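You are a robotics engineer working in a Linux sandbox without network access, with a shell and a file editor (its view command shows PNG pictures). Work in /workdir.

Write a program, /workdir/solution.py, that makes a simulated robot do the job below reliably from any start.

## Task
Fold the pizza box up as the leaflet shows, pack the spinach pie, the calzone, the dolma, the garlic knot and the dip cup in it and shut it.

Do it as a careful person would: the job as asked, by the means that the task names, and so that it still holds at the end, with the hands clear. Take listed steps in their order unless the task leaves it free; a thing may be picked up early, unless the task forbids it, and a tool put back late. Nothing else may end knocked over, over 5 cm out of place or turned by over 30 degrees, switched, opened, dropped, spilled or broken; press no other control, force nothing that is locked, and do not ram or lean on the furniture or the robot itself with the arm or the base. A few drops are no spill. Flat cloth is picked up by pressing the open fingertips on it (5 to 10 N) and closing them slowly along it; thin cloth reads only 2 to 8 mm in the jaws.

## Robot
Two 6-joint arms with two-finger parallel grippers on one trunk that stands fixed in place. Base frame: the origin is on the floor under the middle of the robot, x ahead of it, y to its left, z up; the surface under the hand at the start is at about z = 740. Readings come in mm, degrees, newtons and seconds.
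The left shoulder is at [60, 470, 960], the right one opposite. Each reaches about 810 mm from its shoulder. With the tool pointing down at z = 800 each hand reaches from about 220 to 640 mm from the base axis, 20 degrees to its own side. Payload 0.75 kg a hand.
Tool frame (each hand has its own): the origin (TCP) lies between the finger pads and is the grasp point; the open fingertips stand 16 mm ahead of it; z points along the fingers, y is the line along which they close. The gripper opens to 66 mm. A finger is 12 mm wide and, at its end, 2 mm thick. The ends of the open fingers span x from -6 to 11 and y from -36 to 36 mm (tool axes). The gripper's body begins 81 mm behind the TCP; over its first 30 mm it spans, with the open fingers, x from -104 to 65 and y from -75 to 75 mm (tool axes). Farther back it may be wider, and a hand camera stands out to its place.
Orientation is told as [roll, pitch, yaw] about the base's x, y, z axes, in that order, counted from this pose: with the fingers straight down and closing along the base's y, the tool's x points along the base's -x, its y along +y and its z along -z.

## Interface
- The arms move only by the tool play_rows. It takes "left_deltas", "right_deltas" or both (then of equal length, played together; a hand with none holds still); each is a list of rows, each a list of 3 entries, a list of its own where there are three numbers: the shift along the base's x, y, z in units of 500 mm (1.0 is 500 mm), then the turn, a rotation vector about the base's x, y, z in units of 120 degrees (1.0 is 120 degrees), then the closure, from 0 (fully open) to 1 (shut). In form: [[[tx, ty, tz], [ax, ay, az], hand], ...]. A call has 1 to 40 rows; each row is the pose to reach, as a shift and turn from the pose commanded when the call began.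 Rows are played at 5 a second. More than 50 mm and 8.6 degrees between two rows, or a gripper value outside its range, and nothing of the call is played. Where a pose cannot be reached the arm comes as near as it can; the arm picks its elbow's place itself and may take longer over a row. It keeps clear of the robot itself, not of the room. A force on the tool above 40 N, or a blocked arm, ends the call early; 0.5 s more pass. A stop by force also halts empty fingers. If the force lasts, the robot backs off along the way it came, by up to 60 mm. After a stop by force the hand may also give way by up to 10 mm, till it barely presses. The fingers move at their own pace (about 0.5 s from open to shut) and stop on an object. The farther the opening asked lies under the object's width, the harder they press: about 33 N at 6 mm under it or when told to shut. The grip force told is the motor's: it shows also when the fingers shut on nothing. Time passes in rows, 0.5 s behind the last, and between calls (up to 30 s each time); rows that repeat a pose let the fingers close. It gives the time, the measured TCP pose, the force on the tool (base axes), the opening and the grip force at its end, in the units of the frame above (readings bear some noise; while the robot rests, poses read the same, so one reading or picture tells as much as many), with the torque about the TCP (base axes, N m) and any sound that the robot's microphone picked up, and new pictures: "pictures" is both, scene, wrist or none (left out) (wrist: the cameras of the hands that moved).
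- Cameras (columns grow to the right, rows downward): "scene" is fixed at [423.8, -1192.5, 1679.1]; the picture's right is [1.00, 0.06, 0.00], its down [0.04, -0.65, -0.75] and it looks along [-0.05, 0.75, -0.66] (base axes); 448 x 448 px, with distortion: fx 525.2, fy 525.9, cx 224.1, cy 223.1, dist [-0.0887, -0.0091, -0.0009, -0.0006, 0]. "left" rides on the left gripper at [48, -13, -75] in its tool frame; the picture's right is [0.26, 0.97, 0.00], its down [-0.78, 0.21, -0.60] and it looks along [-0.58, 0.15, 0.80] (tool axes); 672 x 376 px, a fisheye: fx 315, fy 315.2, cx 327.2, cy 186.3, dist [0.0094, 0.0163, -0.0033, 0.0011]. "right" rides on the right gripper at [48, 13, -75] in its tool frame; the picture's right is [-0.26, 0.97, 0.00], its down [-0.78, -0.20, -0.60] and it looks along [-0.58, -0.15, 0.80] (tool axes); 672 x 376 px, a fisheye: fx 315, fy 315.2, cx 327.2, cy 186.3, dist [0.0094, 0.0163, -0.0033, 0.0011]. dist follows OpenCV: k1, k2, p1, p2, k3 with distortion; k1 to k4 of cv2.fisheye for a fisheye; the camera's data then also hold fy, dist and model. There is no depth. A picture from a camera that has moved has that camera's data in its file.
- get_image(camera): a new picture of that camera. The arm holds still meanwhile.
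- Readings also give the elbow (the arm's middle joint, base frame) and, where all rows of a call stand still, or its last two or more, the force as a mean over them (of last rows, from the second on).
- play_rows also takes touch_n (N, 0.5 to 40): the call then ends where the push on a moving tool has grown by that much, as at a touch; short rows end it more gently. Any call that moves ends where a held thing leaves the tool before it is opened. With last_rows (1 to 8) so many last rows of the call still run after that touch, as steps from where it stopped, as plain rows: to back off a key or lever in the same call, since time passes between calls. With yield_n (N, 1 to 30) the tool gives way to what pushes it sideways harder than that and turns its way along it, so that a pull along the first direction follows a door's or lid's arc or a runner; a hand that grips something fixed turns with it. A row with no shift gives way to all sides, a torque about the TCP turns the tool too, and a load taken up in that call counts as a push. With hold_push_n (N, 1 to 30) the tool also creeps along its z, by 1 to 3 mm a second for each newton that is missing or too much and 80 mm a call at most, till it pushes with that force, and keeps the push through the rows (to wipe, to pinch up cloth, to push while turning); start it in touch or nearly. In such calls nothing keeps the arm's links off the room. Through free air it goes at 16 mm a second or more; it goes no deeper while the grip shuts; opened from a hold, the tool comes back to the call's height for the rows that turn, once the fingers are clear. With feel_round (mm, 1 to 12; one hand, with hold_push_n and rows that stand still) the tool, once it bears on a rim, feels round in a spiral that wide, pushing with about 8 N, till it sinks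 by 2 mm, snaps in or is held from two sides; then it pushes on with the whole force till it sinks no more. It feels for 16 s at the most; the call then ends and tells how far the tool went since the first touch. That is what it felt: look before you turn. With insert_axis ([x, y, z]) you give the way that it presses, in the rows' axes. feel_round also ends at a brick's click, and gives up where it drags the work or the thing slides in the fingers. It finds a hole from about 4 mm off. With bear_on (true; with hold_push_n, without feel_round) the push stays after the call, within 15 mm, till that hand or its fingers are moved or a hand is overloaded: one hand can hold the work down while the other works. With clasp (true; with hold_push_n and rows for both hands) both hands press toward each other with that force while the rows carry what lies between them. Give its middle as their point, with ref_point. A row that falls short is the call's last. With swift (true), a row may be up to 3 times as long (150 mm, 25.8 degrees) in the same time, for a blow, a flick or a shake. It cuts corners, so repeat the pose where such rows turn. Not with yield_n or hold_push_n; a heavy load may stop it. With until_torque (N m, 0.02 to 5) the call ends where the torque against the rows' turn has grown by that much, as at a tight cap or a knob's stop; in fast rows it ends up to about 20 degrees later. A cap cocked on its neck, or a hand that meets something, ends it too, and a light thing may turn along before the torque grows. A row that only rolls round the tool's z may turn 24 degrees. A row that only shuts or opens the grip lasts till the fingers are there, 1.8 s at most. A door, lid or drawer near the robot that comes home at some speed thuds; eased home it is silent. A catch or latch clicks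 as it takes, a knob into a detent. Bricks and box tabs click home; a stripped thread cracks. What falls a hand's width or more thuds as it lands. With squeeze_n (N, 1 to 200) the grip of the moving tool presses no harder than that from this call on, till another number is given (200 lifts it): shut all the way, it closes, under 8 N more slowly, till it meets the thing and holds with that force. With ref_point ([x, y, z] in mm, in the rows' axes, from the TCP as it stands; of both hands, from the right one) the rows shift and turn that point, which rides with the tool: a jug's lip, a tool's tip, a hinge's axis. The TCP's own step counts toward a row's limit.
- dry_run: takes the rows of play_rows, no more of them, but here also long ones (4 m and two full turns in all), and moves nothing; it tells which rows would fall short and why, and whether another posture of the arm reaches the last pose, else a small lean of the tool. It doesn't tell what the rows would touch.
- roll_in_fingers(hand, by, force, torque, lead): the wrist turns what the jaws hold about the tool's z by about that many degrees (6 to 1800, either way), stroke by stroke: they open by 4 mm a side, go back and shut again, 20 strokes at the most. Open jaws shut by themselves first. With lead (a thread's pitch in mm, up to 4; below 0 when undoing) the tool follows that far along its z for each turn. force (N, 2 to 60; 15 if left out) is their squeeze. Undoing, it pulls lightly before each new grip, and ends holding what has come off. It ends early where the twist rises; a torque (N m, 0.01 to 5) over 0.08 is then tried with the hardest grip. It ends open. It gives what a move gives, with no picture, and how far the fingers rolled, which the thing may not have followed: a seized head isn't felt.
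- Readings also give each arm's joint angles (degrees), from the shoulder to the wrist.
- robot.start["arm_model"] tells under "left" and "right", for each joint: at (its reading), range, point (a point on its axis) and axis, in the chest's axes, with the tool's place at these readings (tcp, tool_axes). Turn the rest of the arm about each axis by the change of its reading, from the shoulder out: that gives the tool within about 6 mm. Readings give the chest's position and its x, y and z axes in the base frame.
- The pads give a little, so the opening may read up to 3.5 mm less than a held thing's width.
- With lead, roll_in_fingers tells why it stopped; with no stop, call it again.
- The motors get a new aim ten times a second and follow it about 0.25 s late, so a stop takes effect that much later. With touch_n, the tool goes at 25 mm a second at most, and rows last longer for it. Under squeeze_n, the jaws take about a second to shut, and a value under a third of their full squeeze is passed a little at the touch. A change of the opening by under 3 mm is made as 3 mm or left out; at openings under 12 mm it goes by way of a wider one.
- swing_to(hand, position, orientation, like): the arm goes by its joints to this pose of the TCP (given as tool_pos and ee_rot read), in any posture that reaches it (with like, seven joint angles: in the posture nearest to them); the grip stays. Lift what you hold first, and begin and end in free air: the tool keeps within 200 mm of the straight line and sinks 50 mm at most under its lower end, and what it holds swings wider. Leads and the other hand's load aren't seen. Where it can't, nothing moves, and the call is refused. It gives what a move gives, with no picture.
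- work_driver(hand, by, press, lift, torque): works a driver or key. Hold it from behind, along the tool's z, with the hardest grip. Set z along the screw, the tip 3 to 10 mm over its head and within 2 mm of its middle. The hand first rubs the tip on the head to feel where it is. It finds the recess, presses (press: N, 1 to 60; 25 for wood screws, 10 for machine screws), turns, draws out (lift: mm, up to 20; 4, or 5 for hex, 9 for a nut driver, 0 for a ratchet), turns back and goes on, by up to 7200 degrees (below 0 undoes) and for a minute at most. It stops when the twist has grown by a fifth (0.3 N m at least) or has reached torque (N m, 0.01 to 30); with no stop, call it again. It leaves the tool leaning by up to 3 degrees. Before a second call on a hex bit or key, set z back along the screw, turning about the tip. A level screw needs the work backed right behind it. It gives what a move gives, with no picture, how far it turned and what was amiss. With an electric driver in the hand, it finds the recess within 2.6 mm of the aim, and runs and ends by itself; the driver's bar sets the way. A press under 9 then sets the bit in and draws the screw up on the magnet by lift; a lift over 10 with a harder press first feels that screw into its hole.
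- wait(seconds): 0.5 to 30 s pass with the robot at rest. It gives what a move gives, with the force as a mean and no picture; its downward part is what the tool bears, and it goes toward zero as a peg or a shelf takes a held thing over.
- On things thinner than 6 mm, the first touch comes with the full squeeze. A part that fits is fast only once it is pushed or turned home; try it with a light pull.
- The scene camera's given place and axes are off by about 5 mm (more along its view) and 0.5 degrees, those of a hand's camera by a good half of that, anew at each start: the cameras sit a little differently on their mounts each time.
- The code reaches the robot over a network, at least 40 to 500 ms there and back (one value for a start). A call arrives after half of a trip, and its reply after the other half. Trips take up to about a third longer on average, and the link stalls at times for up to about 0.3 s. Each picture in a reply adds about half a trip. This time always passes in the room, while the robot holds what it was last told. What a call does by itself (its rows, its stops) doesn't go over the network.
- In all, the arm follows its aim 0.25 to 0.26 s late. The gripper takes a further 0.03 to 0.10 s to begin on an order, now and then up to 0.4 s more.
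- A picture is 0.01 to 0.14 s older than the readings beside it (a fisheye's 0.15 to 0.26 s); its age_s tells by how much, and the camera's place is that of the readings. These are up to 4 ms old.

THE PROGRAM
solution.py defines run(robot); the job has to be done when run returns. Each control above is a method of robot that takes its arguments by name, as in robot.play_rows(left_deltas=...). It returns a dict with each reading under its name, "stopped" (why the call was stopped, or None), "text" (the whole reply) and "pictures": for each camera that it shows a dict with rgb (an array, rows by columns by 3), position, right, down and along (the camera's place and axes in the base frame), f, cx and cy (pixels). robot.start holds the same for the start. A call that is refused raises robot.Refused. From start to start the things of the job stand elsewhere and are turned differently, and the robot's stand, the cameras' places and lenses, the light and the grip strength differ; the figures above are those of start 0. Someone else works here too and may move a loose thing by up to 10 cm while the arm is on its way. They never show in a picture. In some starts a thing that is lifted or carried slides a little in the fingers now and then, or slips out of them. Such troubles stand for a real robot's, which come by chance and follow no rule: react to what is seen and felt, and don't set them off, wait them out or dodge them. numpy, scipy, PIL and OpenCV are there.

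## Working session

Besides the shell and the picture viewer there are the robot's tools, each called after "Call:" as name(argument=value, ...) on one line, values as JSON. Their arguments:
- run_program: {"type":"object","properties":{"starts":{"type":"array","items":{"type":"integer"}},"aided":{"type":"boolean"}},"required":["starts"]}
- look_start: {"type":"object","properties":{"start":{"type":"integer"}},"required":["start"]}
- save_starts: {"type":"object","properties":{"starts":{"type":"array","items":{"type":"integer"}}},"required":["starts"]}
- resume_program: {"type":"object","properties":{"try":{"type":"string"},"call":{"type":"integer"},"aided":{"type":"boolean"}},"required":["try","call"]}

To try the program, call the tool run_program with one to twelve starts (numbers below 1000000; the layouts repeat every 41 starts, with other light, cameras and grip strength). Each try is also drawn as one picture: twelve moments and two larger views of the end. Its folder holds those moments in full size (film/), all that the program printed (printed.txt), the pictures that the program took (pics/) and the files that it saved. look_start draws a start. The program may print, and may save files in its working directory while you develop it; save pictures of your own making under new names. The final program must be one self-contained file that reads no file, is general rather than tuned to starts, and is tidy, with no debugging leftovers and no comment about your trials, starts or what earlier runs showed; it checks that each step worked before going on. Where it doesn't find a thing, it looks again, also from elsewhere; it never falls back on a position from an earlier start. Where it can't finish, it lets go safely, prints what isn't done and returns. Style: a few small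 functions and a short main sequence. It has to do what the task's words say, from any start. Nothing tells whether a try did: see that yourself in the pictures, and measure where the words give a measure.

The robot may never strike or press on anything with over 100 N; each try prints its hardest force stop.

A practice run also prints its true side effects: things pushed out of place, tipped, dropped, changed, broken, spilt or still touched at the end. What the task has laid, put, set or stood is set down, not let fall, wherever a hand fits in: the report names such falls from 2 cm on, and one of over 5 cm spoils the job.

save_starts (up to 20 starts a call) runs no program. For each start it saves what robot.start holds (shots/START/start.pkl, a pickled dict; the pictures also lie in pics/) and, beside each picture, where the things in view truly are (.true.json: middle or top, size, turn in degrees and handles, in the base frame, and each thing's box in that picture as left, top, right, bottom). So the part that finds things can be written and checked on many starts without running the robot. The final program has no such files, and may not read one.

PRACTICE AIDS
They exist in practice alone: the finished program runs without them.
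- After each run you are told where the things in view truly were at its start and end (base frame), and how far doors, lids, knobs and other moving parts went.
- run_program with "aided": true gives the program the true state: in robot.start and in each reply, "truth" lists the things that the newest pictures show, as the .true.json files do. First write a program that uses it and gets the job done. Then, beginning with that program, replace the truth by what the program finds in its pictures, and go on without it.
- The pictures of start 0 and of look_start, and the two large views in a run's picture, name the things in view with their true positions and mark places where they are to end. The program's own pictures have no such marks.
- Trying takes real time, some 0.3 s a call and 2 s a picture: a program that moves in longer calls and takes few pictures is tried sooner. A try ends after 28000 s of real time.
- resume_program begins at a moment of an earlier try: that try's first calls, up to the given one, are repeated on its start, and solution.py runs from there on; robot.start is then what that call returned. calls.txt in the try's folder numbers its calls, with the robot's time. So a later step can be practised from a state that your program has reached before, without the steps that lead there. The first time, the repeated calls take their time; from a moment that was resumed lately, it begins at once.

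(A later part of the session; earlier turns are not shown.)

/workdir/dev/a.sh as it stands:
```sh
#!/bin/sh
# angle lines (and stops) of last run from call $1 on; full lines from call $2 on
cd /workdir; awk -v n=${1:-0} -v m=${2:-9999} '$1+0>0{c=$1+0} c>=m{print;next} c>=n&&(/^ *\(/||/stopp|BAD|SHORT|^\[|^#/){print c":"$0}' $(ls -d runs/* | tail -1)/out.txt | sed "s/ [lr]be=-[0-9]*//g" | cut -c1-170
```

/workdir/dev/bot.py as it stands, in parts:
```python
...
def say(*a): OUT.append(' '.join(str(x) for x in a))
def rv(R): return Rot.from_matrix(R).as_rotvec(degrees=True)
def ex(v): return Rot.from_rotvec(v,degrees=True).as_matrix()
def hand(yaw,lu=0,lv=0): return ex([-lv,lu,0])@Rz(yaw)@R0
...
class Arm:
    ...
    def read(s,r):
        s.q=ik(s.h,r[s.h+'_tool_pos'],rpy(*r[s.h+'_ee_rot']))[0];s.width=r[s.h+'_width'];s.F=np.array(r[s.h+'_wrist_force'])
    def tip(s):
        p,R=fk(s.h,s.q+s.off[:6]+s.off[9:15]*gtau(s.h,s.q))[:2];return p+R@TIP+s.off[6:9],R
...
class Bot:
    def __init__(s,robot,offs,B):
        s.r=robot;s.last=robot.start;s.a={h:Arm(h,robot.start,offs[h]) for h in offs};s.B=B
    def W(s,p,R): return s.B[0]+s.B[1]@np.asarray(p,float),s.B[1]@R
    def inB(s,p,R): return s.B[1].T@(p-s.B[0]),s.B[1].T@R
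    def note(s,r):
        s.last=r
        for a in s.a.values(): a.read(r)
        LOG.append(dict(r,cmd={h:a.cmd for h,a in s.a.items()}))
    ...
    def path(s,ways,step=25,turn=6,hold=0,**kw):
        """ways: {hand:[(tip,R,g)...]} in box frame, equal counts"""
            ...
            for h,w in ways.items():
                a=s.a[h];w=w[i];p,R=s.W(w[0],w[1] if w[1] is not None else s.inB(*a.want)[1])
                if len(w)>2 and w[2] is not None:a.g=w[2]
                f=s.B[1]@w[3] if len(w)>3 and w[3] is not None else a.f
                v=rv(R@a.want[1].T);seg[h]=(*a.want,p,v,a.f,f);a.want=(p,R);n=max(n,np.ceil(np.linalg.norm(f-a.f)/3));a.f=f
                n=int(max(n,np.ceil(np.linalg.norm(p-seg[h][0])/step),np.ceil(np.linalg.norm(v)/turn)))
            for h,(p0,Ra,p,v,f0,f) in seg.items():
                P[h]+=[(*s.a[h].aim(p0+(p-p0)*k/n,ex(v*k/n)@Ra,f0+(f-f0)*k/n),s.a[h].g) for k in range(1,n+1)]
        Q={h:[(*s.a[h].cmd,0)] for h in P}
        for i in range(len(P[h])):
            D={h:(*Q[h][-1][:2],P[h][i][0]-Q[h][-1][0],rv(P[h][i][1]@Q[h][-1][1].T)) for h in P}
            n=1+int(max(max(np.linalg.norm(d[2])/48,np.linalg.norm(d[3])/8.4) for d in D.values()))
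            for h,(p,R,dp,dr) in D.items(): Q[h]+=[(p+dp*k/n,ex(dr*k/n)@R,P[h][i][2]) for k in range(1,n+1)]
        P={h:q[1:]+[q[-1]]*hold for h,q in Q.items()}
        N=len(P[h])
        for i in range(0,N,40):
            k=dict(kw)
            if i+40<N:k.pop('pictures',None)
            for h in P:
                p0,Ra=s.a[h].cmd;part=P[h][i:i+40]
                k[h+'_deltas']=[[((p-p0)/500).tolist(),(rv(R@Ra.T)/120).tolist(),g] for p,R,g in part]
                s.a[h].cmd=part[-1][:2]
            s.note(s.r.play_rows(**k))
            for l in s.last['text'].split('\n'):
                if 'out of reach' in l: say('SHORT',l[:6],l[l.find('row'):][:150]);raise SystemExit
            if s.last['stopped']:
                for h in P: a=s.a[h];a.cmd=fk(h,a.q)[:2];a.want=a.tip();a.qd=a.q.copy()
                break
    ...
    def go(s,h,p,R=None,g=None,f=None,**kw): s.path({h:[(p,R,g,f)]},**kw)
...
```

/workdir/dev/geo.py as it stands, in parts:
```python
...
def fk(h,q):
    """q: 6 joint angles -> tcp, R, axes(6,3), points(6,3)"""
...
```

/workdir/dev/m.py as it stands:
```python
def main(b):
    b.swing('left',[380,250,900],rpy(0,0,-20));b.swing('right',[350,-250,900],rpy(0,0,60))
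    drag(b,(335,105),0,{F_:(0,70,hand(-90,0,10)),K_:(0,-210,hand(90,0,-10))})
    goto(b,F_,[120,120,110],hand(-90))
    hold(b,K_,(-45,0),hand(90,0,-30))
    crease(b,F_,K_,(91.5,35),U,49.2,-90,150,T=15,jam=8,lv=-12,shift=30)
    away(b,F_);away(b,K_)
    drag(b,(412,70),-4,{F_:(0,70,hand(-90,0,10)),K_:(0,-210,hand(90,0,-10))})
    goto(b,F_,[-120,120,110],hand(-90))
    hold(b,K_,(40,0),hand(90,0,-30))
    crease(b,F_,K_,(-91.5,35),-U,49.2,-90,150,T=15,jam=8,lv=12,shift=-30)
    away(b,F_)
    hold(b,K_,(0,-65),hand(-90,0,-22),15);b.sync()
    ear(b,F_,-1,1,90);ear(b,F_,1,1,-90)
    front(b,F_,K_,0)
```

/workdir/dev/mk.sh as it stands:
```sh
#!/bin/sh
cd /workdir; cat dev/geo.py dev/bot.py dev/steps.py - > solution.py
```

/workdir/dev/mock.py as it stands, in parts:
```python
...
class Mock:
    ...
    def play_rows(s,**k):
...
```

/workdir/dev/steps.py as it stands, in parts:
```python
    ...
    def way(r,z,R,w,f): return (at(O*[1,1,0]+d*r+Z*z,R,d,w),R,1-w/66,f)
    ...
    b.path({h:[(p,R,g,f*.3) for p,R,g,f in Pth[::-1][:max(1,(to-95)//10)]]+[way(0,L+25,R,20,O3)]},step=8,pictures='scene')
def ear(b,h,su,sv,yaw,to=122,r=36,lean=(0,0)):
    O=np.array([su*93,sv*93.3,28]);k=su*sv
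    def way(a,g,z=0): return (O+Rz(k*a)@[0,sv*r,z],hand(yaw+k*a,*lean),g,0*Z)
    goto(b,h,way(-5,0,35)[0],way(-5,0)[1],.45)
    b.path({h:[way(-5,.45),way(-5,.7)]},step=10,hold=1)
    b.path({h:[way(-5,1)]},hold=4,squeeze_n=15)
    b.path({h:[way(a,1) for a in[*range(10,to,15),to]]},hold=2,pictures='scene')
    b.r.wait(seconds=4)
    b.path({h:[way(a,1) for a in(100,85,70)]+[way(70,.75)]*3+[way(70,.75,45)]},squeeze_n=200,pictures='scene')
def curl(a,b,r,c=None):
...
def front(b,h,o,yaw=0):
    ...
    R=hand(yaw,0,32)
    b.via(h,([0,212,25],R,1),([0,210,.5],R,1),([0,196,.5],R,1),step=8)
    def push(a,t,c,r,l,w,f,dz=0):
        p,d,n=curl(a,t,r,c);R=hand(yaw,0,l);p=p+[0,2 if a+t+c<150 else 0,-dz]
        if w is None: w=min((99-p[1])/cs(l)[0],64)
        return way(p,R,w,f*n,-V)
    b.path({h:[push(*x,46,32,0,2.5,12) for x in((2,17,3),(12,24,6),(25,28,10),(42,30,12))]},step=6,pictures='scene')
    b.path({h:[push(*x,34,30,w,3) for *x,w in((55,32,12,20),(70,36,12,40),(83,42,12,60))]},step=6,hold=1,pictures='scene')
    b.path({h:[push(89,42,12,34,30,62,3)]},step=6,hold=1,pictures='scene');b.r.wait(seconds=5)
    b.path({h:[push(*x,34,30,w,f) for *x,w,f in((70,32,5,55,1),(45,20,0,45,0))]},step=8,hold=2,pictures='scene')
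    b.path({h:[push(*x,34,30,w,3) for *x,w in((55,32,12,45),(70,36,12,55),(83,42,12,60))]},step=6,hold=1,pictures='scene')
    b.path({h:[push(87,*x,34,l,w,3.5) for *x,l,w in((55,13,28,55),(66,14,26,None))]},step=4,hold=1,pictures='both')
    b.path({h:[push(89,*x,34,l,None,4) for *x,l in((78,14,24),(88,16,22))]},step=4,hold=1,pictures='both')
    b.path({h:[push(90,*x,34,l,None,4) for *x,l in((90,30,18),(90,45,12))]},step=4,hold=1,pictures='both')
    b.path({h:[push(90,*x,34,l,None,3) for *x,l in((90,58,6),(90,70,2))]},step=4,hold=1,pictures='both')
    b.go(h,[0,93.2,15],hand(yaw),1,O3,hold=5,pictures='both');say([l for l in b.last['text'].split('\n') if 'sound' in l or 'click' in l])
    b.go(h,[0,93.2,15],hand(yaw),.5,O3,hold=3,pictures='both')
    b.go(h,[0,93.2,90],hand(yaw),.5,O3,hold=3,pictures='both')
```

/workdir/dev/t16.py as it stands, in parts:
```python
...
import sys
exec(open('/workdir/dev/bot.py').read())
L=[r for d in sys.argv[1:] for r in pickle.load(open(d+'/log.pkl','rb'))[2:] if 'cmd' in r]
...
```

Call:
run_program(starts=[0], aided=true)

```text
start 0: the program ran to its end; ended at 285 s after 81 calls; force stops 0; side effects: none; picture: runs/034_start0/film.png
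truly, at the start (base frame, mm): pizza box middle [398.0, -18.0, 741.0], turned 173.0 degrees; spinach pie middle [447.0, 289.0, 751.0], turned -113.0 degrees; pizza box inside top [398.0, -20.0, 743.0], turned 173.0 degrees; calzone middle [420.0, 380.0, 751.0], turned -29.0 degrees; dolma middle [316.0, -420.0, 750.0], turned 179.0 degrees; garlic knot middle [314.0, -585.0, 751.0], turned -111.0 degrees; dip cup middle [571.0, 173.0, 752.0], turned -172.0 degrees; pizza box right front ear middle [299.0, 118.0, 741.0], turned to -0.0 degrees (shut 90.0, open 0.0); pizza box front wall middle [414.0, 102.0, 741.0], turned to -0.0 degrees (shut 90.0, open 0.0); pizza box wall top middle [417.0, 130.0, 741.0], turned to -0.0 degrees (shut 90.0, open 0.0); pizza box inner wall middle [421.0, 157.0, 741.0], turned to 0.0 degrees (shut 90.0, open 0.0); pizza box right side middle [283.0, -3.0, 741.0], turned to 0.0 degrees (shut 90.0, open 0.0); pizza box left front ear middle [529.0, 88.0, 741.0], turned to -0.0 degrees (shut 90.0, open 0.0); pizza box left side middle [513.0, -33.0, 741.0], turned to 0.0 degrees (shut 90.0, open 0.0); pizza box right back ear middle [267.0, -123.0, 741.0], turned to 0.0 degrees (shut 90.0, open 0.0); pizza box back wall middle [382.0, -138.0, 741.0], turned to -0.0 degrees (shut 90.0, open 0.0)
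truly, at the end (base frame, mm): pizza box middle [412.0, 87.0, 741.0], turned 177.0 degrees; spinach pie middle [448.0, 308.0, 751.0], turned -133.0 degrees; pizza box inside top [411.0, 85.0, 743.0], turned 177.0 degrees; calzone middle [420.0, 380.0, 751.0], turned -29.0 degrees; dolma middle [316.0, -420.0, 750.0], turned 179.0 degrees; garlic knot middle [314.0, -585.0, 751.0], turned -111.0 degrees; dip cup middle [571.0, 173.0, 752.0], turned -172.0 degrees; pizza box back wall middle [405.0, -34.0, 741.0], turned to -0.0 degrees (shut 90.0, open 0.0); pizza box inner wall middle [418.0, 194.0, 799.0], turned to 64.3 degrees (shut 90.0, open 0.0); pizza box wall top middle [419.0, 214.0, 783.0], turned to 32.8 degrees (shut 90.0, open 0.0); pizza box front wall middle [418.0, 199.0, 761.0], turned to 51.0 degrees (shut 90.0, open 0.0); pizza box right back ear middle [304.0, -27.0, 766.0], turned to -17.9 degrees (shut 90.0, open 0.0); pizza box left front ear middle [480.0, 179.0, 767.0], turned to 85.0 degrees (shut 90.0, open 0.0); pizza box left back ear middle [504.0, -39.0, 766.0], turned to -13.6 degrees (shut 90.0, open 0.0); pizza box right front ear middle [354.0, 186.0, 767.0], turned to 85.7 degrees (shut 90.0, open 0.0); pizza box right side middle [319.0, 92.0, 766.0], turned to 88.0 degrees (shut 90.0, open 0.0)
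truly, parts that move: pizza box right front ear turns from 90 (shut) to 0 (open) degrees: -0 at the start, -36.5 to 120.8 on the way, 85.7 at the end; pizza box front wall turns from 90 (shut) to 0 (open) degrees: -0 at the start, -0 to 91.9 on the way, 51 at the end; pizza box wall top turns from 90 (shut) to 0 (open) degrees: -0 at the start, -0 to 60.2 on the way, 32.8 at the end; pizza box inner wall turns from 90 (shut) to 0 (open) degrees: 0 at the start, -1.2 to 119.3 on the way, 64.3 at the end; pizza box right side turns from 90 (shut) to 0 (open) degrees: 0 at the start, 0 to 148.6 on the way, 88 at the end; pizza box left front ear turns from 90 (shut) to 0 (open) degrees: -0 at the start, -29.7 to 122.7 on the way, 85 at the end; pizza box left side turns from 90 (shut) to 0 (open) degrees: 0 at the start, 0 to 147.2 on the way, 87.9 at the end; pizza box right back ear turns from 90 (shut) to 0 (open) degrees: 0 at the start, -17.9 to 0.1 on the way, -17.9 at the end
```

```bash
cd /workdir; dev/a.sh 60 66
```

```text
62:  (409, 79, 741, 177, 0) iw=15 lfe=71 rfe=70 rs=86 wt=47
63:  (409, 79, 741, 177, 0) iw=-1 lfe=71 rfe=70 rs=86 wt=20
65:  (409, 79, 741, 177, 0) fw=30 iw=10 lfe=73 rfe=72 rs=82 wt=46
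66 l [ 0 103 65.] e [-0.5 -1.7 0.7] F [-3 3 5.] w 59.8 
  (409, 79, 741, 177, 0) fw=76 iw=11 lfe=86 rfe=86 rs=78 wt=51
67 l [-0 96 62.] e [-0.4 -1.6 0.6] F [-4 2 4.] w 62.8 
  (409, 79, 741, 177, 0) fw=83 iw=10 lfe=91 rfe=91 rs=78 wt=50
68 l [ 0 171 61.] e [-1 -0.1 0.9] F [ 1 -1 0.] w 44.9 
  (410, 79, 741, 177, 0) fw=46 iw=2 lfe=76 rfe=76 rs=78 wt=27
69 l [ 0 103 65.] e [-2.3 -2.4 -1.5] F [-4 4 4.] w 59.8 
  (410, 79, 741, 177, 0) fw=87 iw=6 lfe=92 rfe=92 rs=78 wt=41
70 l [ 0 80 53.] e [-1.9 1.8 -0.4] F [-7 6 8.] w 42.8 
  (410, 79, 741, 177, 0) fw=92 iw=19 lfe=102 rfe=102 rs=82 wt=54
71 l [ 0 78 36.] e [1.2 3.1 4.2] F [-8 8 18.] w 46.0 
  (410, 79, 741, 177, 0) fw=91 iw=66 lfe=98 rfe=98 rs=82 wt=36
72 l [-0 82 24.] e [ 1.1 3.4 -1.7] F [-4 1 6.] w 35.9 
  (410, 79, 741, 177, 0) fw=89 iw=88 ls=86 rfe=90 rs=86 wt=56
73 l [ 1 87 20.] e [0 0 0.] F [ 2 -2 2.] w 21.4 stopped in row 4 (left hand): the held thing left the tool; the commanded pose is now the measured one
  (410, 80, 741, 177, 0) fw=89 iw=102 ls=87 rfe=90 rs=87 wt=57
74 l [ 0 93 15.] e [ 2.5 -2.1 6.4] F [-4 2 -0.] w 8.1 
  (411, 79, 742, 177, 1) bw=1 fw=90 iw=119 ls=88 rfe=90 rs=88 wt=60
[]
75 l [ 0 93 15.] e [ 2.6 -4.3 7.3] F [-3 1 2.] w 33.1 
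  (411, 83, 741, 177, 0) fw=88 iw=101 ls=88 rfe=89 rs=88 wt=48
76 l [ 0 93 90.] e [ 3.7 -3.2 7.7] F [ 0 -0 -4.] w 32.7 
  (412, 87, 741, 177, 0) fw=51 iw=64 lfe=85 rfe=86 rs=88 wt=33
```

```bash
cd /workdir; python3 - <<'E'
s=open('/workdir/dev/steps.py').read()
i=s.index("    b.path({h:[push(89,42");j=s.index("    b.path({h:[push(87,*x")
s=s[:i]+s[j:]
s=s.replace("to=122,r=36","to=146,r=41").replace("sv*93.3,28]","sv*93.3,33]")
s=s.replace("for a in(100,85,70)]+[way(70,.75)]*3+[way(70,.75,45)]","for a in(120,100,86)]+[way(86,.75)]*3+[way(86,.75,45)]")
i=s.index("    b.path({h:[push(89,*x");j=s.index("    b.go(h,[0,93.2,15],hand(yaw),.5")
s=s[:i]+'''    b.path({h:[push(89,*x,l,None,6) for *x,l in((78,14,28,24),(88,16,24,22))]},step=4,hold=1,pictures='both')
    b.path({h:[push(90,*x,l,None,7) for *x,l in((90,30,24,18),(90,45,25,12))]},step=4,hold=1,pictures='both')
    b.path({h:[push(90,*x,l,None,5) for *x,l in((90,58,27,6),(90,70,30,2))]},step=4,hold=1,pictures='both')
    b.go(h,[0,93.2,16],hand(yaw),1-12/66,-6*Z,hold=3,pictures='both')
    b.go(h,[0,93.2,10],hand(yaw),1,-8*Z,hold=5,pictures='both');say([l for l in b.last['text'].split('\\n') if 'sound' in l or 'click' in l])
'''+s[j:]
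open('/workdir/dev/steps.py','w').write(s)
s=open('/workdir/dev/bot.py').read()
s=s.replace("        s.last=r\n","        s.last=r\n        for l in r['text'].split('\\n'):\n            if 'sound' in l or 'click' in l or 'hear' in l: say('#',l[:150])\n")
open('/workdir/dev/bot.py','w').write(s)
E
dev/mk.sh < dev/m.py; python3 dev/mock.py | tail -4
```

```text
call 48 {'low body right': 40}
call 67 {'low body left': 43}
call 68 {'low body left': 57}
[] 77 calls 205 s
```

Call:
run_program(starts=[0], aided=true)

```text
start 0: the program ran to its end; ended at 276 s after 78 calls; force stops 0; side effects: none; picture: runs/035_start0/film.png
truly, at the start (base frame, mm): pizza box middle [398.0, -18.0, 741.0], turned 173.0 degrees; spinach pie middle [447.0, 289.0, 751.0], turned -113.0 degrees; pizza box inside top [398.0, -20.0, 743.0], turned 173.0 degrees; calzone middle [420.0, 380.0, 751.0], turned -29.0 degrees; dolma middle [316.0, -420.0, 750.0], turned 179.0 degrees; garlic knot middle [314.0, -585.0, 751.0], turned -111.0 degrees; dip cup middle [571.0, 173.0, 752.0], turned -172.0 degrees; pizza box right front ear middle [299.0, 118.0, 741.0], turned to -0.0 degrees (shut 90.0, open 0.0); pizza box front wall middle [414.0, 102.0, 741.0], turned to -0.0 degrees (shut 90.0, open 0.0); pizza box wall top middle [417.0, 130.0, 741.0], turned to -0.0 degrees (shut 90.0, open 0.0); pizza box inner wall middle [421.0, 157.0, 741.0], turned to 0.0 degrees (shut 90.0, open 0.0); pizza box right side middle [283.0, -3.0, 741.0], turned to 0.0 degrees (shut 90.0, open 0.0); pizza box left front ear middle [529.0, 88.0, 741.0], turned to -0.0 degrees (shut 90.0, open 0.0); pizza box left side middle [513.0, -33.0, 741.0], turned to 0.0 degrees (shut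 90.0, open 0.0); pizza box right back ear middle [267.0, -123.0, 741.0], turned to 0.0 degrees (shut 90.0, open 0.0); pizza box back wall middle [382.0, -138.0, 741.0], turned to -0.0 degrees (shut 90.0, open 0.0)
truly, at the end (base frame, mm): pizza box middle [418.0, 86.0, 742.0], turned 176.0 degrees; spinach pie middle [447.0, 308.0, 751.0], turned -136.0 degrees; pizza box inside top [418.0, 85.0, 743.0], turned 176.0 degrees; calzone middle [420.0, 380.0, 751.0], turned -29.0 degrees; dolma middle [316.0, -420.0, 750.0], turned 179.0 degrees; garlic knot middle [314.0, -585.0, 751.0], turned -111.0 degrees; dip cup middle [571.0, 173.0, 752.0], turned -172.0 degrees; pizza box back wall middle [410.0, -35.0, 742.0], turned to -0.0 degrees (shut 90.0, open 0.0); pizza box inner wall middle [425.0, 193.0, 801.0], turned to 34.0 degrees (shut 90.0, open 0.0); pizza box wall top middle [426.0, 213.0, 783.0], turned to 56.2 degrees (shut 90.0, open 0.0); pizza box right back ear middle [311.0, -27.0, 766.0], turned to -16.8 degrees (shut 90.0, open 0.0); pizza box front wall middle [425.0, 198.0, 761.0], turned to 50.7 degrees (shut 90.0, open 0.0); pizza box right front ear middle [361.0, 185.0, 767.0], turned to 86.1 degrees (shut 90.0, open 0.0); pizza box left front ear middle [487.0, 177.0, 767.0], turned to 86.2 degrees (shut 90.0, open 0.0); pizza box right side middle [326.0, 92.0, 766.0], turned to 88.6 degrees (shut 90.0, open 0.0); pizza box left back ear middle [510.0, -40.0, 766.0], turned to -14.6 degrees (shut 90.0, open 0.0)
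truly, parts that move: pizza box right front ear turns from 90 (shut) to 0 (open) degrees: -0 at the start, -34 to 145.8 on the way, 86.1 at the end; pizza box front wall turns from 90 (shut) to 0 (open) degrees: -0 at the start, -0 to 88.8 on the way, 50.7 at the end; pizza box wall top turns from 90 (shut) to 0 (open) degrees: -0 at the start, -0 to 97.4 on the way, 56.2 at the end; pizza box inner wall turns from 90 (shut) to 0 (open) degrees: 0 at the start, -1.2 to 63 on the way, 34 at the end; pizza box right side turns from 90 (shut) to 0 (open) degrees: 0 at the start, 0 to 148.1 on the way, 88.6 at the end; pizza box left front ear turns from 90 (shut) to 0 (open) degrees: -0 at the start, -31.4 to 147.6 on the way, 86.2 at the end; pizza box left side turns from 90 (shut) to 0 (open) degrees: 0 at the start, 0 to 147.5 on the way, 89.8 at the end; pizza box right back ear turns from 90 (shut) to 0 (open) degrees: 0 at the start, -16.8 to 0.2 on the way, -16.8 at the end
```

```bash
cd /workdir; dev/a.sh 50 67
```

```text
51:  (408, 79, 741, 177, 0) ls=83 rfe=146 rs=84
52:  (408, 79, 741, 177, 0) ls=83 rfe=85 rs=87
56:  (409, 79, 741, 177, 0) lfe=147 ls=89 rfe=85 rs=87
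57:  (409, 79, 741, 177, 0) lfe=86 ls=88 rs=87
62:  (409, 78, 741, 176, 0) iw=15 lfe=86 rfe=85 rs=87 wt=48
63:  (409, 78, 741, 177, 0) iw=-1 lfe=86 rfe=85 rs=87 wt=20
65:  (410, 78, 741, 177, 0) fw=31 iw=10 lfe=86 rfe=85 rs=87 wt=46
66:  (410, 78, 741, 177, 0) fw=78 iw=10 lfe=88 rfe=88 rs=86 wt=50
67 l [-0 80 53.] e [-0.2 0.2 0.2] F [-3 3 7.] w 43.7 
  (410, 78, 741, 177, 0) fw=87 iw=12 lfe=89 rfe=90 rs=86 wt=66
68 l [-0 83 40.] e [-0.1 1.2 -2.1] F [-5 2 7.] w 34.5 
  (410, 78, 741, 177, 0) fw=87 iw=12 ls=90 rfe=90 rs=90 wt=96
69 l [ 1 86 32.] e [0 0 0.] F [ 2 -1 4.] w 26.9 stopped in row 4 (left hand): the held thing left the tool; the commanded pose is now the measured one
  (410, 78, 741, 177, 0) fw=88 iw=36 ls=90 rfe=90 rs=90 wt=97
70 l [ 5 94 32.] e [0 0 0.] F [-0 -1 3.] w 19.6 stopped in row 4 (left hand): the held thing left the tool; the commanded pose is now the measured one
  (415, 85, 741, 177, 0) fw=88 iw=51 ls=90 rfe=90 rs=90 wt=97
71 l [ 0 93 16.] e [ 7.1 1.7 15.7] F [-9 9 23.] w 15.6 
  (416, 83, 741, 177, 0) fw=89 iw=63 ls=90 rfe=90 rs=90 wt=97
72 l [ 0 93 10.] e [ 8.9 -0.2 21.5] F [-9 9 34.] w 15.4 
  (417, 82, 741, 176, 0) fw=89 iw=63 ls=90 rfe=90 rs=90 wt=96
[]
73 l [ 0 93 15.] e [ 3.6 -3.8 7.9] F [ 2 -2 -3.] w 33.1 
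  (417, 86, 742, 176, 0) fw=88 iw=51 ls=90 rfe=90 rs=90 wt=91
74 l [ 0 93 90.] e [ 5.9 -3.7 6.6] F [-0 -1 -4.] w 32.9 
  (418, 86, 742, 176, 0) fw=51 iw=34 lfe=86 rfe=86 rs=89 wt=56
```

```bash
cd /workdir; python3 - <<'E'
s=open('/workdir/dev/bot.py').read()
i=s.index("        Q={h:[(*s.a[h].cmd,0)]");j=s.index("        for h in P:\n            a=s.a[h];p,R=s.inB(*a.tip())")
s=s[:i]+'''        P={h:q+[q[-1]]*hold for h,q in P.items()}
        while P[h]:
            Q={h:[(*s.a[h].cmd,0)] for h in P}
            for i in range(len(P[h])):
                D={h:(*Q[h][-1][:2],P[h][i][0]-Q[h][-1][0],rv(P[h][i][1]@Q[h][-1][1].T)) for h in P}
                n=1+int(max(max(np.linalg.norm(d[2])/48,np.linalg.norm(d[3])/8.4) for d in D.values()))
                for h,(p,R,dp,dr) in D.items(): Q[h]+=[(p+dp*k/n,ex(dr*k/n)@R,P[h][i][2]) for k in range(1,n+1)]
            k=dict(kw);done=40
            if len(Q[h])>41:k.pop('pictures',None)
            for h in P:
                p0,Ra=s.a[h].cmd;part=Q[h][1:41]
                k[h+'_deltas']=[[((p-p0)/500).tolist(),(rv(R@Ra.T)/120).tolist(),g] for p,R,g in part]
                s.a[h].cmd=part[-1][:2]
            s.note(s.r.play_rows(**k))
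            for l in s.last['text'].split('\\n'):
                if 'out of reach' in l: say('SHORT',l[:6],l[l.find('row'):][:150]);raise SystemExit
            why=s.last['stopped']
            if why:
                for h in P: a=s.a[h];a.cmd=fk(h,a.q)[:2]
                if 'left the tool' in why: done=min(int(why.split('row ')[1].split()[0]),len(Q[h])-2) or 1
                else:
                    for h in P: a=s.a[h];a.want=a.tip();a.qd=a.q.copy()
                    break
            P={h:q[1+done:] for h,q in Q.items()}
'''+s[j:]
open('/workdir/dev/bot.py','w').write(s)
s=open('/workdir/dev/steps.py').read()
i=s.index("    b.path({h:[push(89,*x");j=s.index("    b.go(h,[0,93.2,15],hand(yaw),.5")
s=s[:i]+'''    b.path({h:[push(89,*x,l,None,4.5) for *x,l in((78,14,35,24),(90,16,35,22),(92,30,35,18),(92,45,36,12))]},step=4,hold=1,pictures='both')
    b.path({h:[push(90,*x,l,None,2) for *x,l in((92,58,36,6),(90,70,36,2))]},step=4,hold=1,pictures='both')
    b.go(h,[0,93.2,15],hand(yaw),1,O3,hold=5,pictures='both')
'''+s[j:]
open('/workdir/dev/steps.py','w').write(s)
E
dev/mk.sh < dev/m.py; python3 dev/mock.py | tail -1
```

```text
[] 75 calls 203 s
```

Call:
run_program(starts=[0], aided=true)

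```text
start 0: the program ran to its end; ended at 271 s after 76 calls; force stops 0; side effects: side box is still touched; picture: runs/036_start0/film.png
truly, at the start (base frame, mm): pizza box middle [398.0, -18.0, 741.0], turned 173.0 degrees; spinach pie middle [447.0, 289.0, 751.0], turned -113.0 degrees; pizza box inside top [398.0, -20.0, 743.0], turned 173.0 degrees; calzone middle [420.0, 380.0, 751.0], turned -29.0 degrees; dolma middle [316.0, -420.0, 750.0], turned 179.0 degrees; garlic knot middle [314.0, -585.0, 751.0], turned -111.0 degrees; dip cup middle [571.0, 173.0, 752.0], turned -172.0 degrees; pizza box right front ear middle [299.0, 118.0, 741.0], turned to -0.0 degrees (shut 90.0, open 0.0); pizza box front wall middle [414.0, 102.0, 741.0], turned to -0.0 degrees (shut 90.0, open 0.0); pizza box wall top middle [417.0, 130.0, 741.0], turned to -0.0 degrees (shut 90.0, open 0.0); pizza box inner wall middle [421.0, 157.0, 741.0], turned to 0.0 degrees (shut 90.0, open 0.0); pizza box right side middle [283.0, -3.0, 741.0], turned to 0.0 degrees (shut 90.0, open 0.0); pizza box left front ear middle [529.0, 88.0, 741.0], turned to -0.0 degrees (shut 90.0, open 0.0); pizza box left side middle [513.0, -33.0, 741.0], turned to 0.0 degrees (shut 90.0, open 0.0); pizza box right back ear middle [267.0, -123.0, 741.0], turned to 0.0 degrees (shut 90.0, open 0.0); pizza box back wall middle [382.0, -138.0, 741.0], turned to -0.0 degrees (shut 90.0, open 0.0)
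truly, at the end (base frame, mm): pizza box middle [409.0, 81.0, 741.0], turned 177.0 degrees; spinach pie middle [448.0, 311.0, 751.0], turned -135.0 degrees; pizza box inside top [409.0, 79.0, 743.0], turned 177.0 degrees; calzone middle [420.0, 380.0, 751.0], turned -29.0 degrees; dolma middle [316.0, -420.0, 750.0], turned 179.0 degrees; garlic knot middle [314.0, -585.0, 751.0], turned -111.0 degrees; dip cup middle [571.0, 173.0, 752.0], turned -172.0 degrees; pizza box inner wall middle [415.0, 188.0, 802.0], turned to 32.9 degrees (shut 90.0, open 0.0); pizza box back wall middle [402.0, -40.0, 742.0], turned to 0.3 degrees (shut 90.0, open 0.0); pizza box wall top middle [416.0, 207.0, 783.0], turned to 55.5 degrees (shut 90.0, open 0.0); pizza box front wall middle [415.0, 193.0, 761.0], turned to 50.7 degrees (shut 90.0, open 0.0); pizza box right front ear middle [351.0, 180.0, 767.0], turned to 85.6 degrees (shut 90.0, open 0.0); pizza box left front ear middle [477.0, 173.0, 767.0], turned to 85.7 degrees (shut 90.0, open 0.0); pizza box right back ear middle [303.0, -33.0, 766.0], turned to -13.7 degrees (shut 90.0, open 0.0); pizza box left back ear middle [501.0, -44.0, 766.0], turned to -14.5 degrees (shut 90.0, open 0.0); pizza box right side middle [316.0, 86.0, 766.0], turned to 88.0 degrees (shut 90.0, open 0.0)
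truly, parts that move: pizza box right front ear turns from 90 (shut) to 0 (open) degrees: -0 at the start, -29.4 to 145.7 on the way, 85.6 at the end; pizza box front wall turns from 90 (shut) to 0 (open) degrees: -0 at the start, -0 to 88.8 on the way, 50.7 at the end; pizza box wall top turns from 90 (shut) to 0 (open) degrees: -0 at the start, -0 to 97.6 on the way, 55.5 at the end; pizza box inner wall turns from 90 (shut) to 0 (open) degrees: 0 at the start, 0 to 64.1 on the way, 32.9 at the end; pizza box right side turns from 90 (shut) to 0 (open) degrees: 0 at the start, 0 to 147.1 on the way, 88 at the end; pizza box left front ear turns from 90 (shut) to 0 (open) degrees: -0 at the start, -31 to 146.2 on the way, 85.7 at the end; pizza box left side turns from 90 (shut) to 0 (open) degrees: 0 at the start, 0 to 147.4 on the way, 90.1 at the end; pizza box right back ear turns from 90 (shut) to 0 (open) degrees: 0 at the start, -13.7 to 0.3 on the way, -13.7 at the end
```

```bash
cd /workdir; dev/a.sh 66 67
```

```text
66:  (409, 81, 741, 177, 0) fw=76 iw=13 lfe=88 rfe=88 rs=86 wt=50
67 l [-0 80 53.] e [-0.2 0.2 -0.3] F [-3 3 5.] w 43.7 
  (409, 81, 741, 177, 0) fw=86 iw=14 lfe=89 rfe=90 rs=86 wt=66
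68 l [-0 82 22.] e [ 1.3 3.6 -0.9] F [-4 2 7.] w 35.2 
  (409, 81, 741, 177, 0) fw=89 iw=45 ls=90 rfe=90 rs=90 wt=98
69 l [-0 88 17.] e [ 1 -1.8 2.6] F [-3 1 6.] w 23.0 
  (409, 81, 741, 177, 0) fw=89 iw=59 ls=90 rfe=90 rs=90 wt=97
70 l [ 0 93 15.] e [ 1 -6.6 4.5] F [-2 2 4.] w 19.8 
  (409, 81, 741, 177, 0) fw=89 iw=64 ls=90 rfe=90 rs=90 wt=96
71 l [ 0 93 15.] e [ 0.1 -4.8 3 ] F [-3 2 3.] w 32.9 
  (409, 81, 741, 177, 0) fw=89 iw=58 ls=90 rfe=90 rs=90 wt=96
72 l [ 0 93 90.] e [-2.1 -1.1 -1 ] F [ 0 -1 -3.] w 32.7 
  (409, 81, 741, 177, 0) fw=51 iw=33 lfe=86 rfe=86 rs=88 wt=56
```

```bash
cd /workdir; python3 - <<'E'
s=open('/workdir/dev/steps.py').read()
i=s.index("    b.path({h:[push(89,*x");j=s.index("    b.go(h,[0,93.2,15],hand(yaw),.5")
s=s[:i]+'''    b.path({h:[push(89,*x,l,None,4.5) for *x,l in((78,14,36,24),(90,16,38,20),(94,30,41,12),(94,45,42,4),(94,58,42,-4))]},step=4,hold=1,pictures='both')
    b.go(h,[0,90,10],hand(yaw,0,-4),1,O3,hold=5,pictures='both')
    for l,f in((3,2),(9,3),(0,0),(-7,-5),(7,2),(-7,-8)): b.go(h,[0,93,10],hand(yaw,0,l),1,f*Z,hold=3,pictures='scene')
'''+s[j:]
open('/workdir/dev/steps.py','w').write(s)
E
dev/mk.sh < dev/m.py; python3 dev/mock.py | tail -1
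```

```text
[] 80 calls 210 s
```

Call:
run_program(starts=[0], aided=true)

```text
start 0: the program ran to its end; ended at 281 s after 81 calls; force stops 1, the hardest at 40 N; side effects: side box back is still touched; picture: runs/037_start0/film.png
truly, at the start (base frame, mm): pizza box middle [398.0, -18.0, 741.0], turned 173.0 degrees; spinach pie middle [447.0, 289.0, 751.0], turned -113.0 degrees; pizza box inside top [398.0, -20.0, 743.0], turned 173.0 degrees; calzone middle [420.0, 380.0, 751.0], turned -29.0 degrees; dolma middle [316.0, -420.0, 750.0], turned 179.0 degrees; garlic knot middle [314.0, -585.0, 751.0], turned -111.0 degrees; dip cup middle [571.0, 173.0, 752.0], turned -172.0 degrees; pizza box right front ear middle [299.0, 118.0, 741.0], turned to -0.0 degrees (shut 90.0, open 0.0); pizza box front wall middle [414.0, 102.0, 741.0], turned to -0.0 degrees (shut 90.0, open 0.0); pizza box wall top middle [417.0, 130.0, 741.0], turned to -0.0 degrees (shut 90.0, open 0.0); pizza box inner wall middle [421.0, 157.0, 741.0], turned to 0.0 degrees (shut 90.0, open 0.0); pizza box right side middle [283.0, -3.0, 741.0], turned to 0.0 degrees (shut 90.0, open 0.0); pizza box left front ear middle [529.0, 88.0, 741.0], turned to -0.0 degrees (shut 90.0, open 0.0); pizza box left side middle [513.0, -33.0, 741.0], turned to 0.0 degrees (shut 90.0, open 0.0); pizza box right back ear middle [267.0, -123.0, 741.0], turned to 0.0 degrees (shut 90.0, open 0.0); pizza box back wall middle [382.0, -138.0, 741.0], turned to -0.0 degrees (shut 90.0, open 0.0)
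truly, at the end (base frame, mm): pizza box middle [415.0, 126.0, 741.0], turned 177.0 degrees; spinach pie middle [446.0, 311.0, 751.0], turned -135.0 degrees; pizza box inside top [415.0, 125.0, 743.0], turned 177.0 degrees; calzone middle [420.0, 380.0, 751.0], turned -29.0 degrees; dolma middle [316.0, -420.0, 750.0], turned 179.0 degrees; garlic knot middle [314.0, -585.0, 751.0], turned -111.0 degrees; dip cup middle [571.0, 173.0, 752.0], turned -172.0 degrees; pizza box back wall middle [409.0, 5.0, 741.0], turned to 0.0 degrees (shut 90.0, open 0.0); pizza box inner wall middle [420.0, 239.0, 805.0], turned to 25.0 degrees (shut 90.0, open 0.0); pizza box right back ear middle [311.0, 11.0, 766.0], turned to -13.5 degrees (shut 90.0, open 0.0); pizza box left back ear middle [509.0, 2.0, 766.0], turned to -15.8 degrees (shut 90.0, open 0.0); pizza box wall top middle [421.0, 254.0, 782.0], turned to 52.1 degrees (shut 90.0, open 0.0); pizza box lid middle [404.0, -111.0, 741.0], turned to 0.0 degrees (shut 90.0, open 0.0); pizza box front wall middle [420.0, 239.0, 760.0], turned to 49.4 degrees (shut 90.0, open 0.0); pizza box left front ear middle [482.0, 218.0, 767.0], turned to 86.2 degrees (shut 90.0, open 0.0); pizza box right front ear middle [356.0, 225.0, 767.0], turned to 85.4 degrees (shut 90.0, open 0.0)
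truly, parts that move: pizza box right front ear turns from 90 (shut) to 0 (open) degrees: -0 at the start, -29.1 to 146.1 on the way, 85.4 at the end; pizza box front wall turns from 90 (shut) to 0 (open) degrees: -0 at the start, -0 to 90.5 on the way, 49.4 at the end; pizza box wall top turns from 90 (shut) to 0 (open) degrees: -0 at the start, -0 to 96.6 on the way, 52.1 at the end; pizza box inner wall turns from 90 (shut) to 0 (open) degrees: 0 at the start, 0 to 50.6 on the way, 25 at the end; pizza box right side turns from 90 (shut) to 0 (open) degrees: 0 at the start, 0 to 147 on the way, 87.9 at the end; pizza box left front ear turns from 90 (shut) to 0 (open) degrees: -0 at the start, -33.3 to 147.9 on the way, 86.2 at the end; pizza box left side turns from 90 (shut) to 0 (open) degrees: 0 at the start, 0 to 148 on the way, 88.5 at the end; pizza box right back ear turns from 90 (shut) to 0 (open) degrees: 0 at the start, -13.6 to 0.1 on the way, -13.5 at the end
```

```bash
cd /workdir; dev/a.sh 66 68
```

```text
66:  (409, 79, 741, 177, 0) fw=76 iw=13 lfe=88 rfe=88 rs=86 wt=50
67:  (409, 79, 741, 177, 0) fw=90 iw=10 lfe=91 rfe=93 rs=86 wt=56
68 l [ 2 73 61.] e [0 0 0.] F [ 2 -0 2.] w 48.5 stopped in row 6 (left hand): the force on the tool passed its limit at 40 N (the readings are from after the stop); the c
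  (410, 79, 741, 177, 0) fw=90 iw=10 lfe=90 rfe=93 rs=86 wt=57
69 l [-0 90 10.] e [ 1.9 -6.6 9.5] F [-4 1 4.] w 0.0 
  (411, 97, 741, 177, 0) fw=88 iw=51 ls=90 rfe=90 rs=90 wt=97
70 l [-0 93 10.] e [ 3.6 -5 10.3] F [ 4 -5 -1.] w 0.0 
  (414, 113, 741, 177, 0) fw=88 iw=42 ls=90 rfe=90 rs=90 wt=92
71 l [-0 93 10.] e [ 3.2 -6.4 11.8] F [ 4 -4 -2.] w 0.0 
  (415, 115, 741, 177, 0) fw=87 iw=42 ls=90 rfe=89 rs=90 wt=88
72 l [-0 93 10.] e [ 2.6 -4.1 9.2] F [-3 1 4.] w 0.0 
  (415, 119, 741, 177, 0) fw=86 iw=44 ls=90 rfe=89 rs=90 wt=84
73 l [-0 93 10.] e [-0.5 -3.1 3.7] F [-3 2 2.] w 0.0 
  (414, 122, 741, 177, 0) fw=85 iw=45 ls=90 rfe=89 rs=90 wt=82
74 l [-0 93 10.] e [ 4.1 -2.9 7.8] F [ 5 -2 -3.] w 0.0 
  (415, 126, 741, 177, 0) fw=49 iw=25 lfe=86 ls=88 rfe=85 rs=88 wt=52
75 l [-0 93 10.] e [-1.4 1.6 -2.5] F [-4 3 2.] w 0.0 
  (415, 126, 741, 177, 0) fw=49 iw=25 lfe=86 ls=88 rfe=85 rs=88 wt=52
76 l [ 0 93 15.] e [ 2.4 -2.4 5.4] F [ 5 -5 -3.] w 32.9 
  (415, 126, 741, 177, 0) fw=49 iw=25 lfe=86 ls=88 rfe=85 rs=88 wt=52
77 l [ 0 93 90.] e [ 4.2 -4.1 5.7] F [ 1 -1 -4.] w 32.9 
  (415, 126, 741, 177, 0) fw=49 iw=25 lfe=86 rfe=85 wt=52
```

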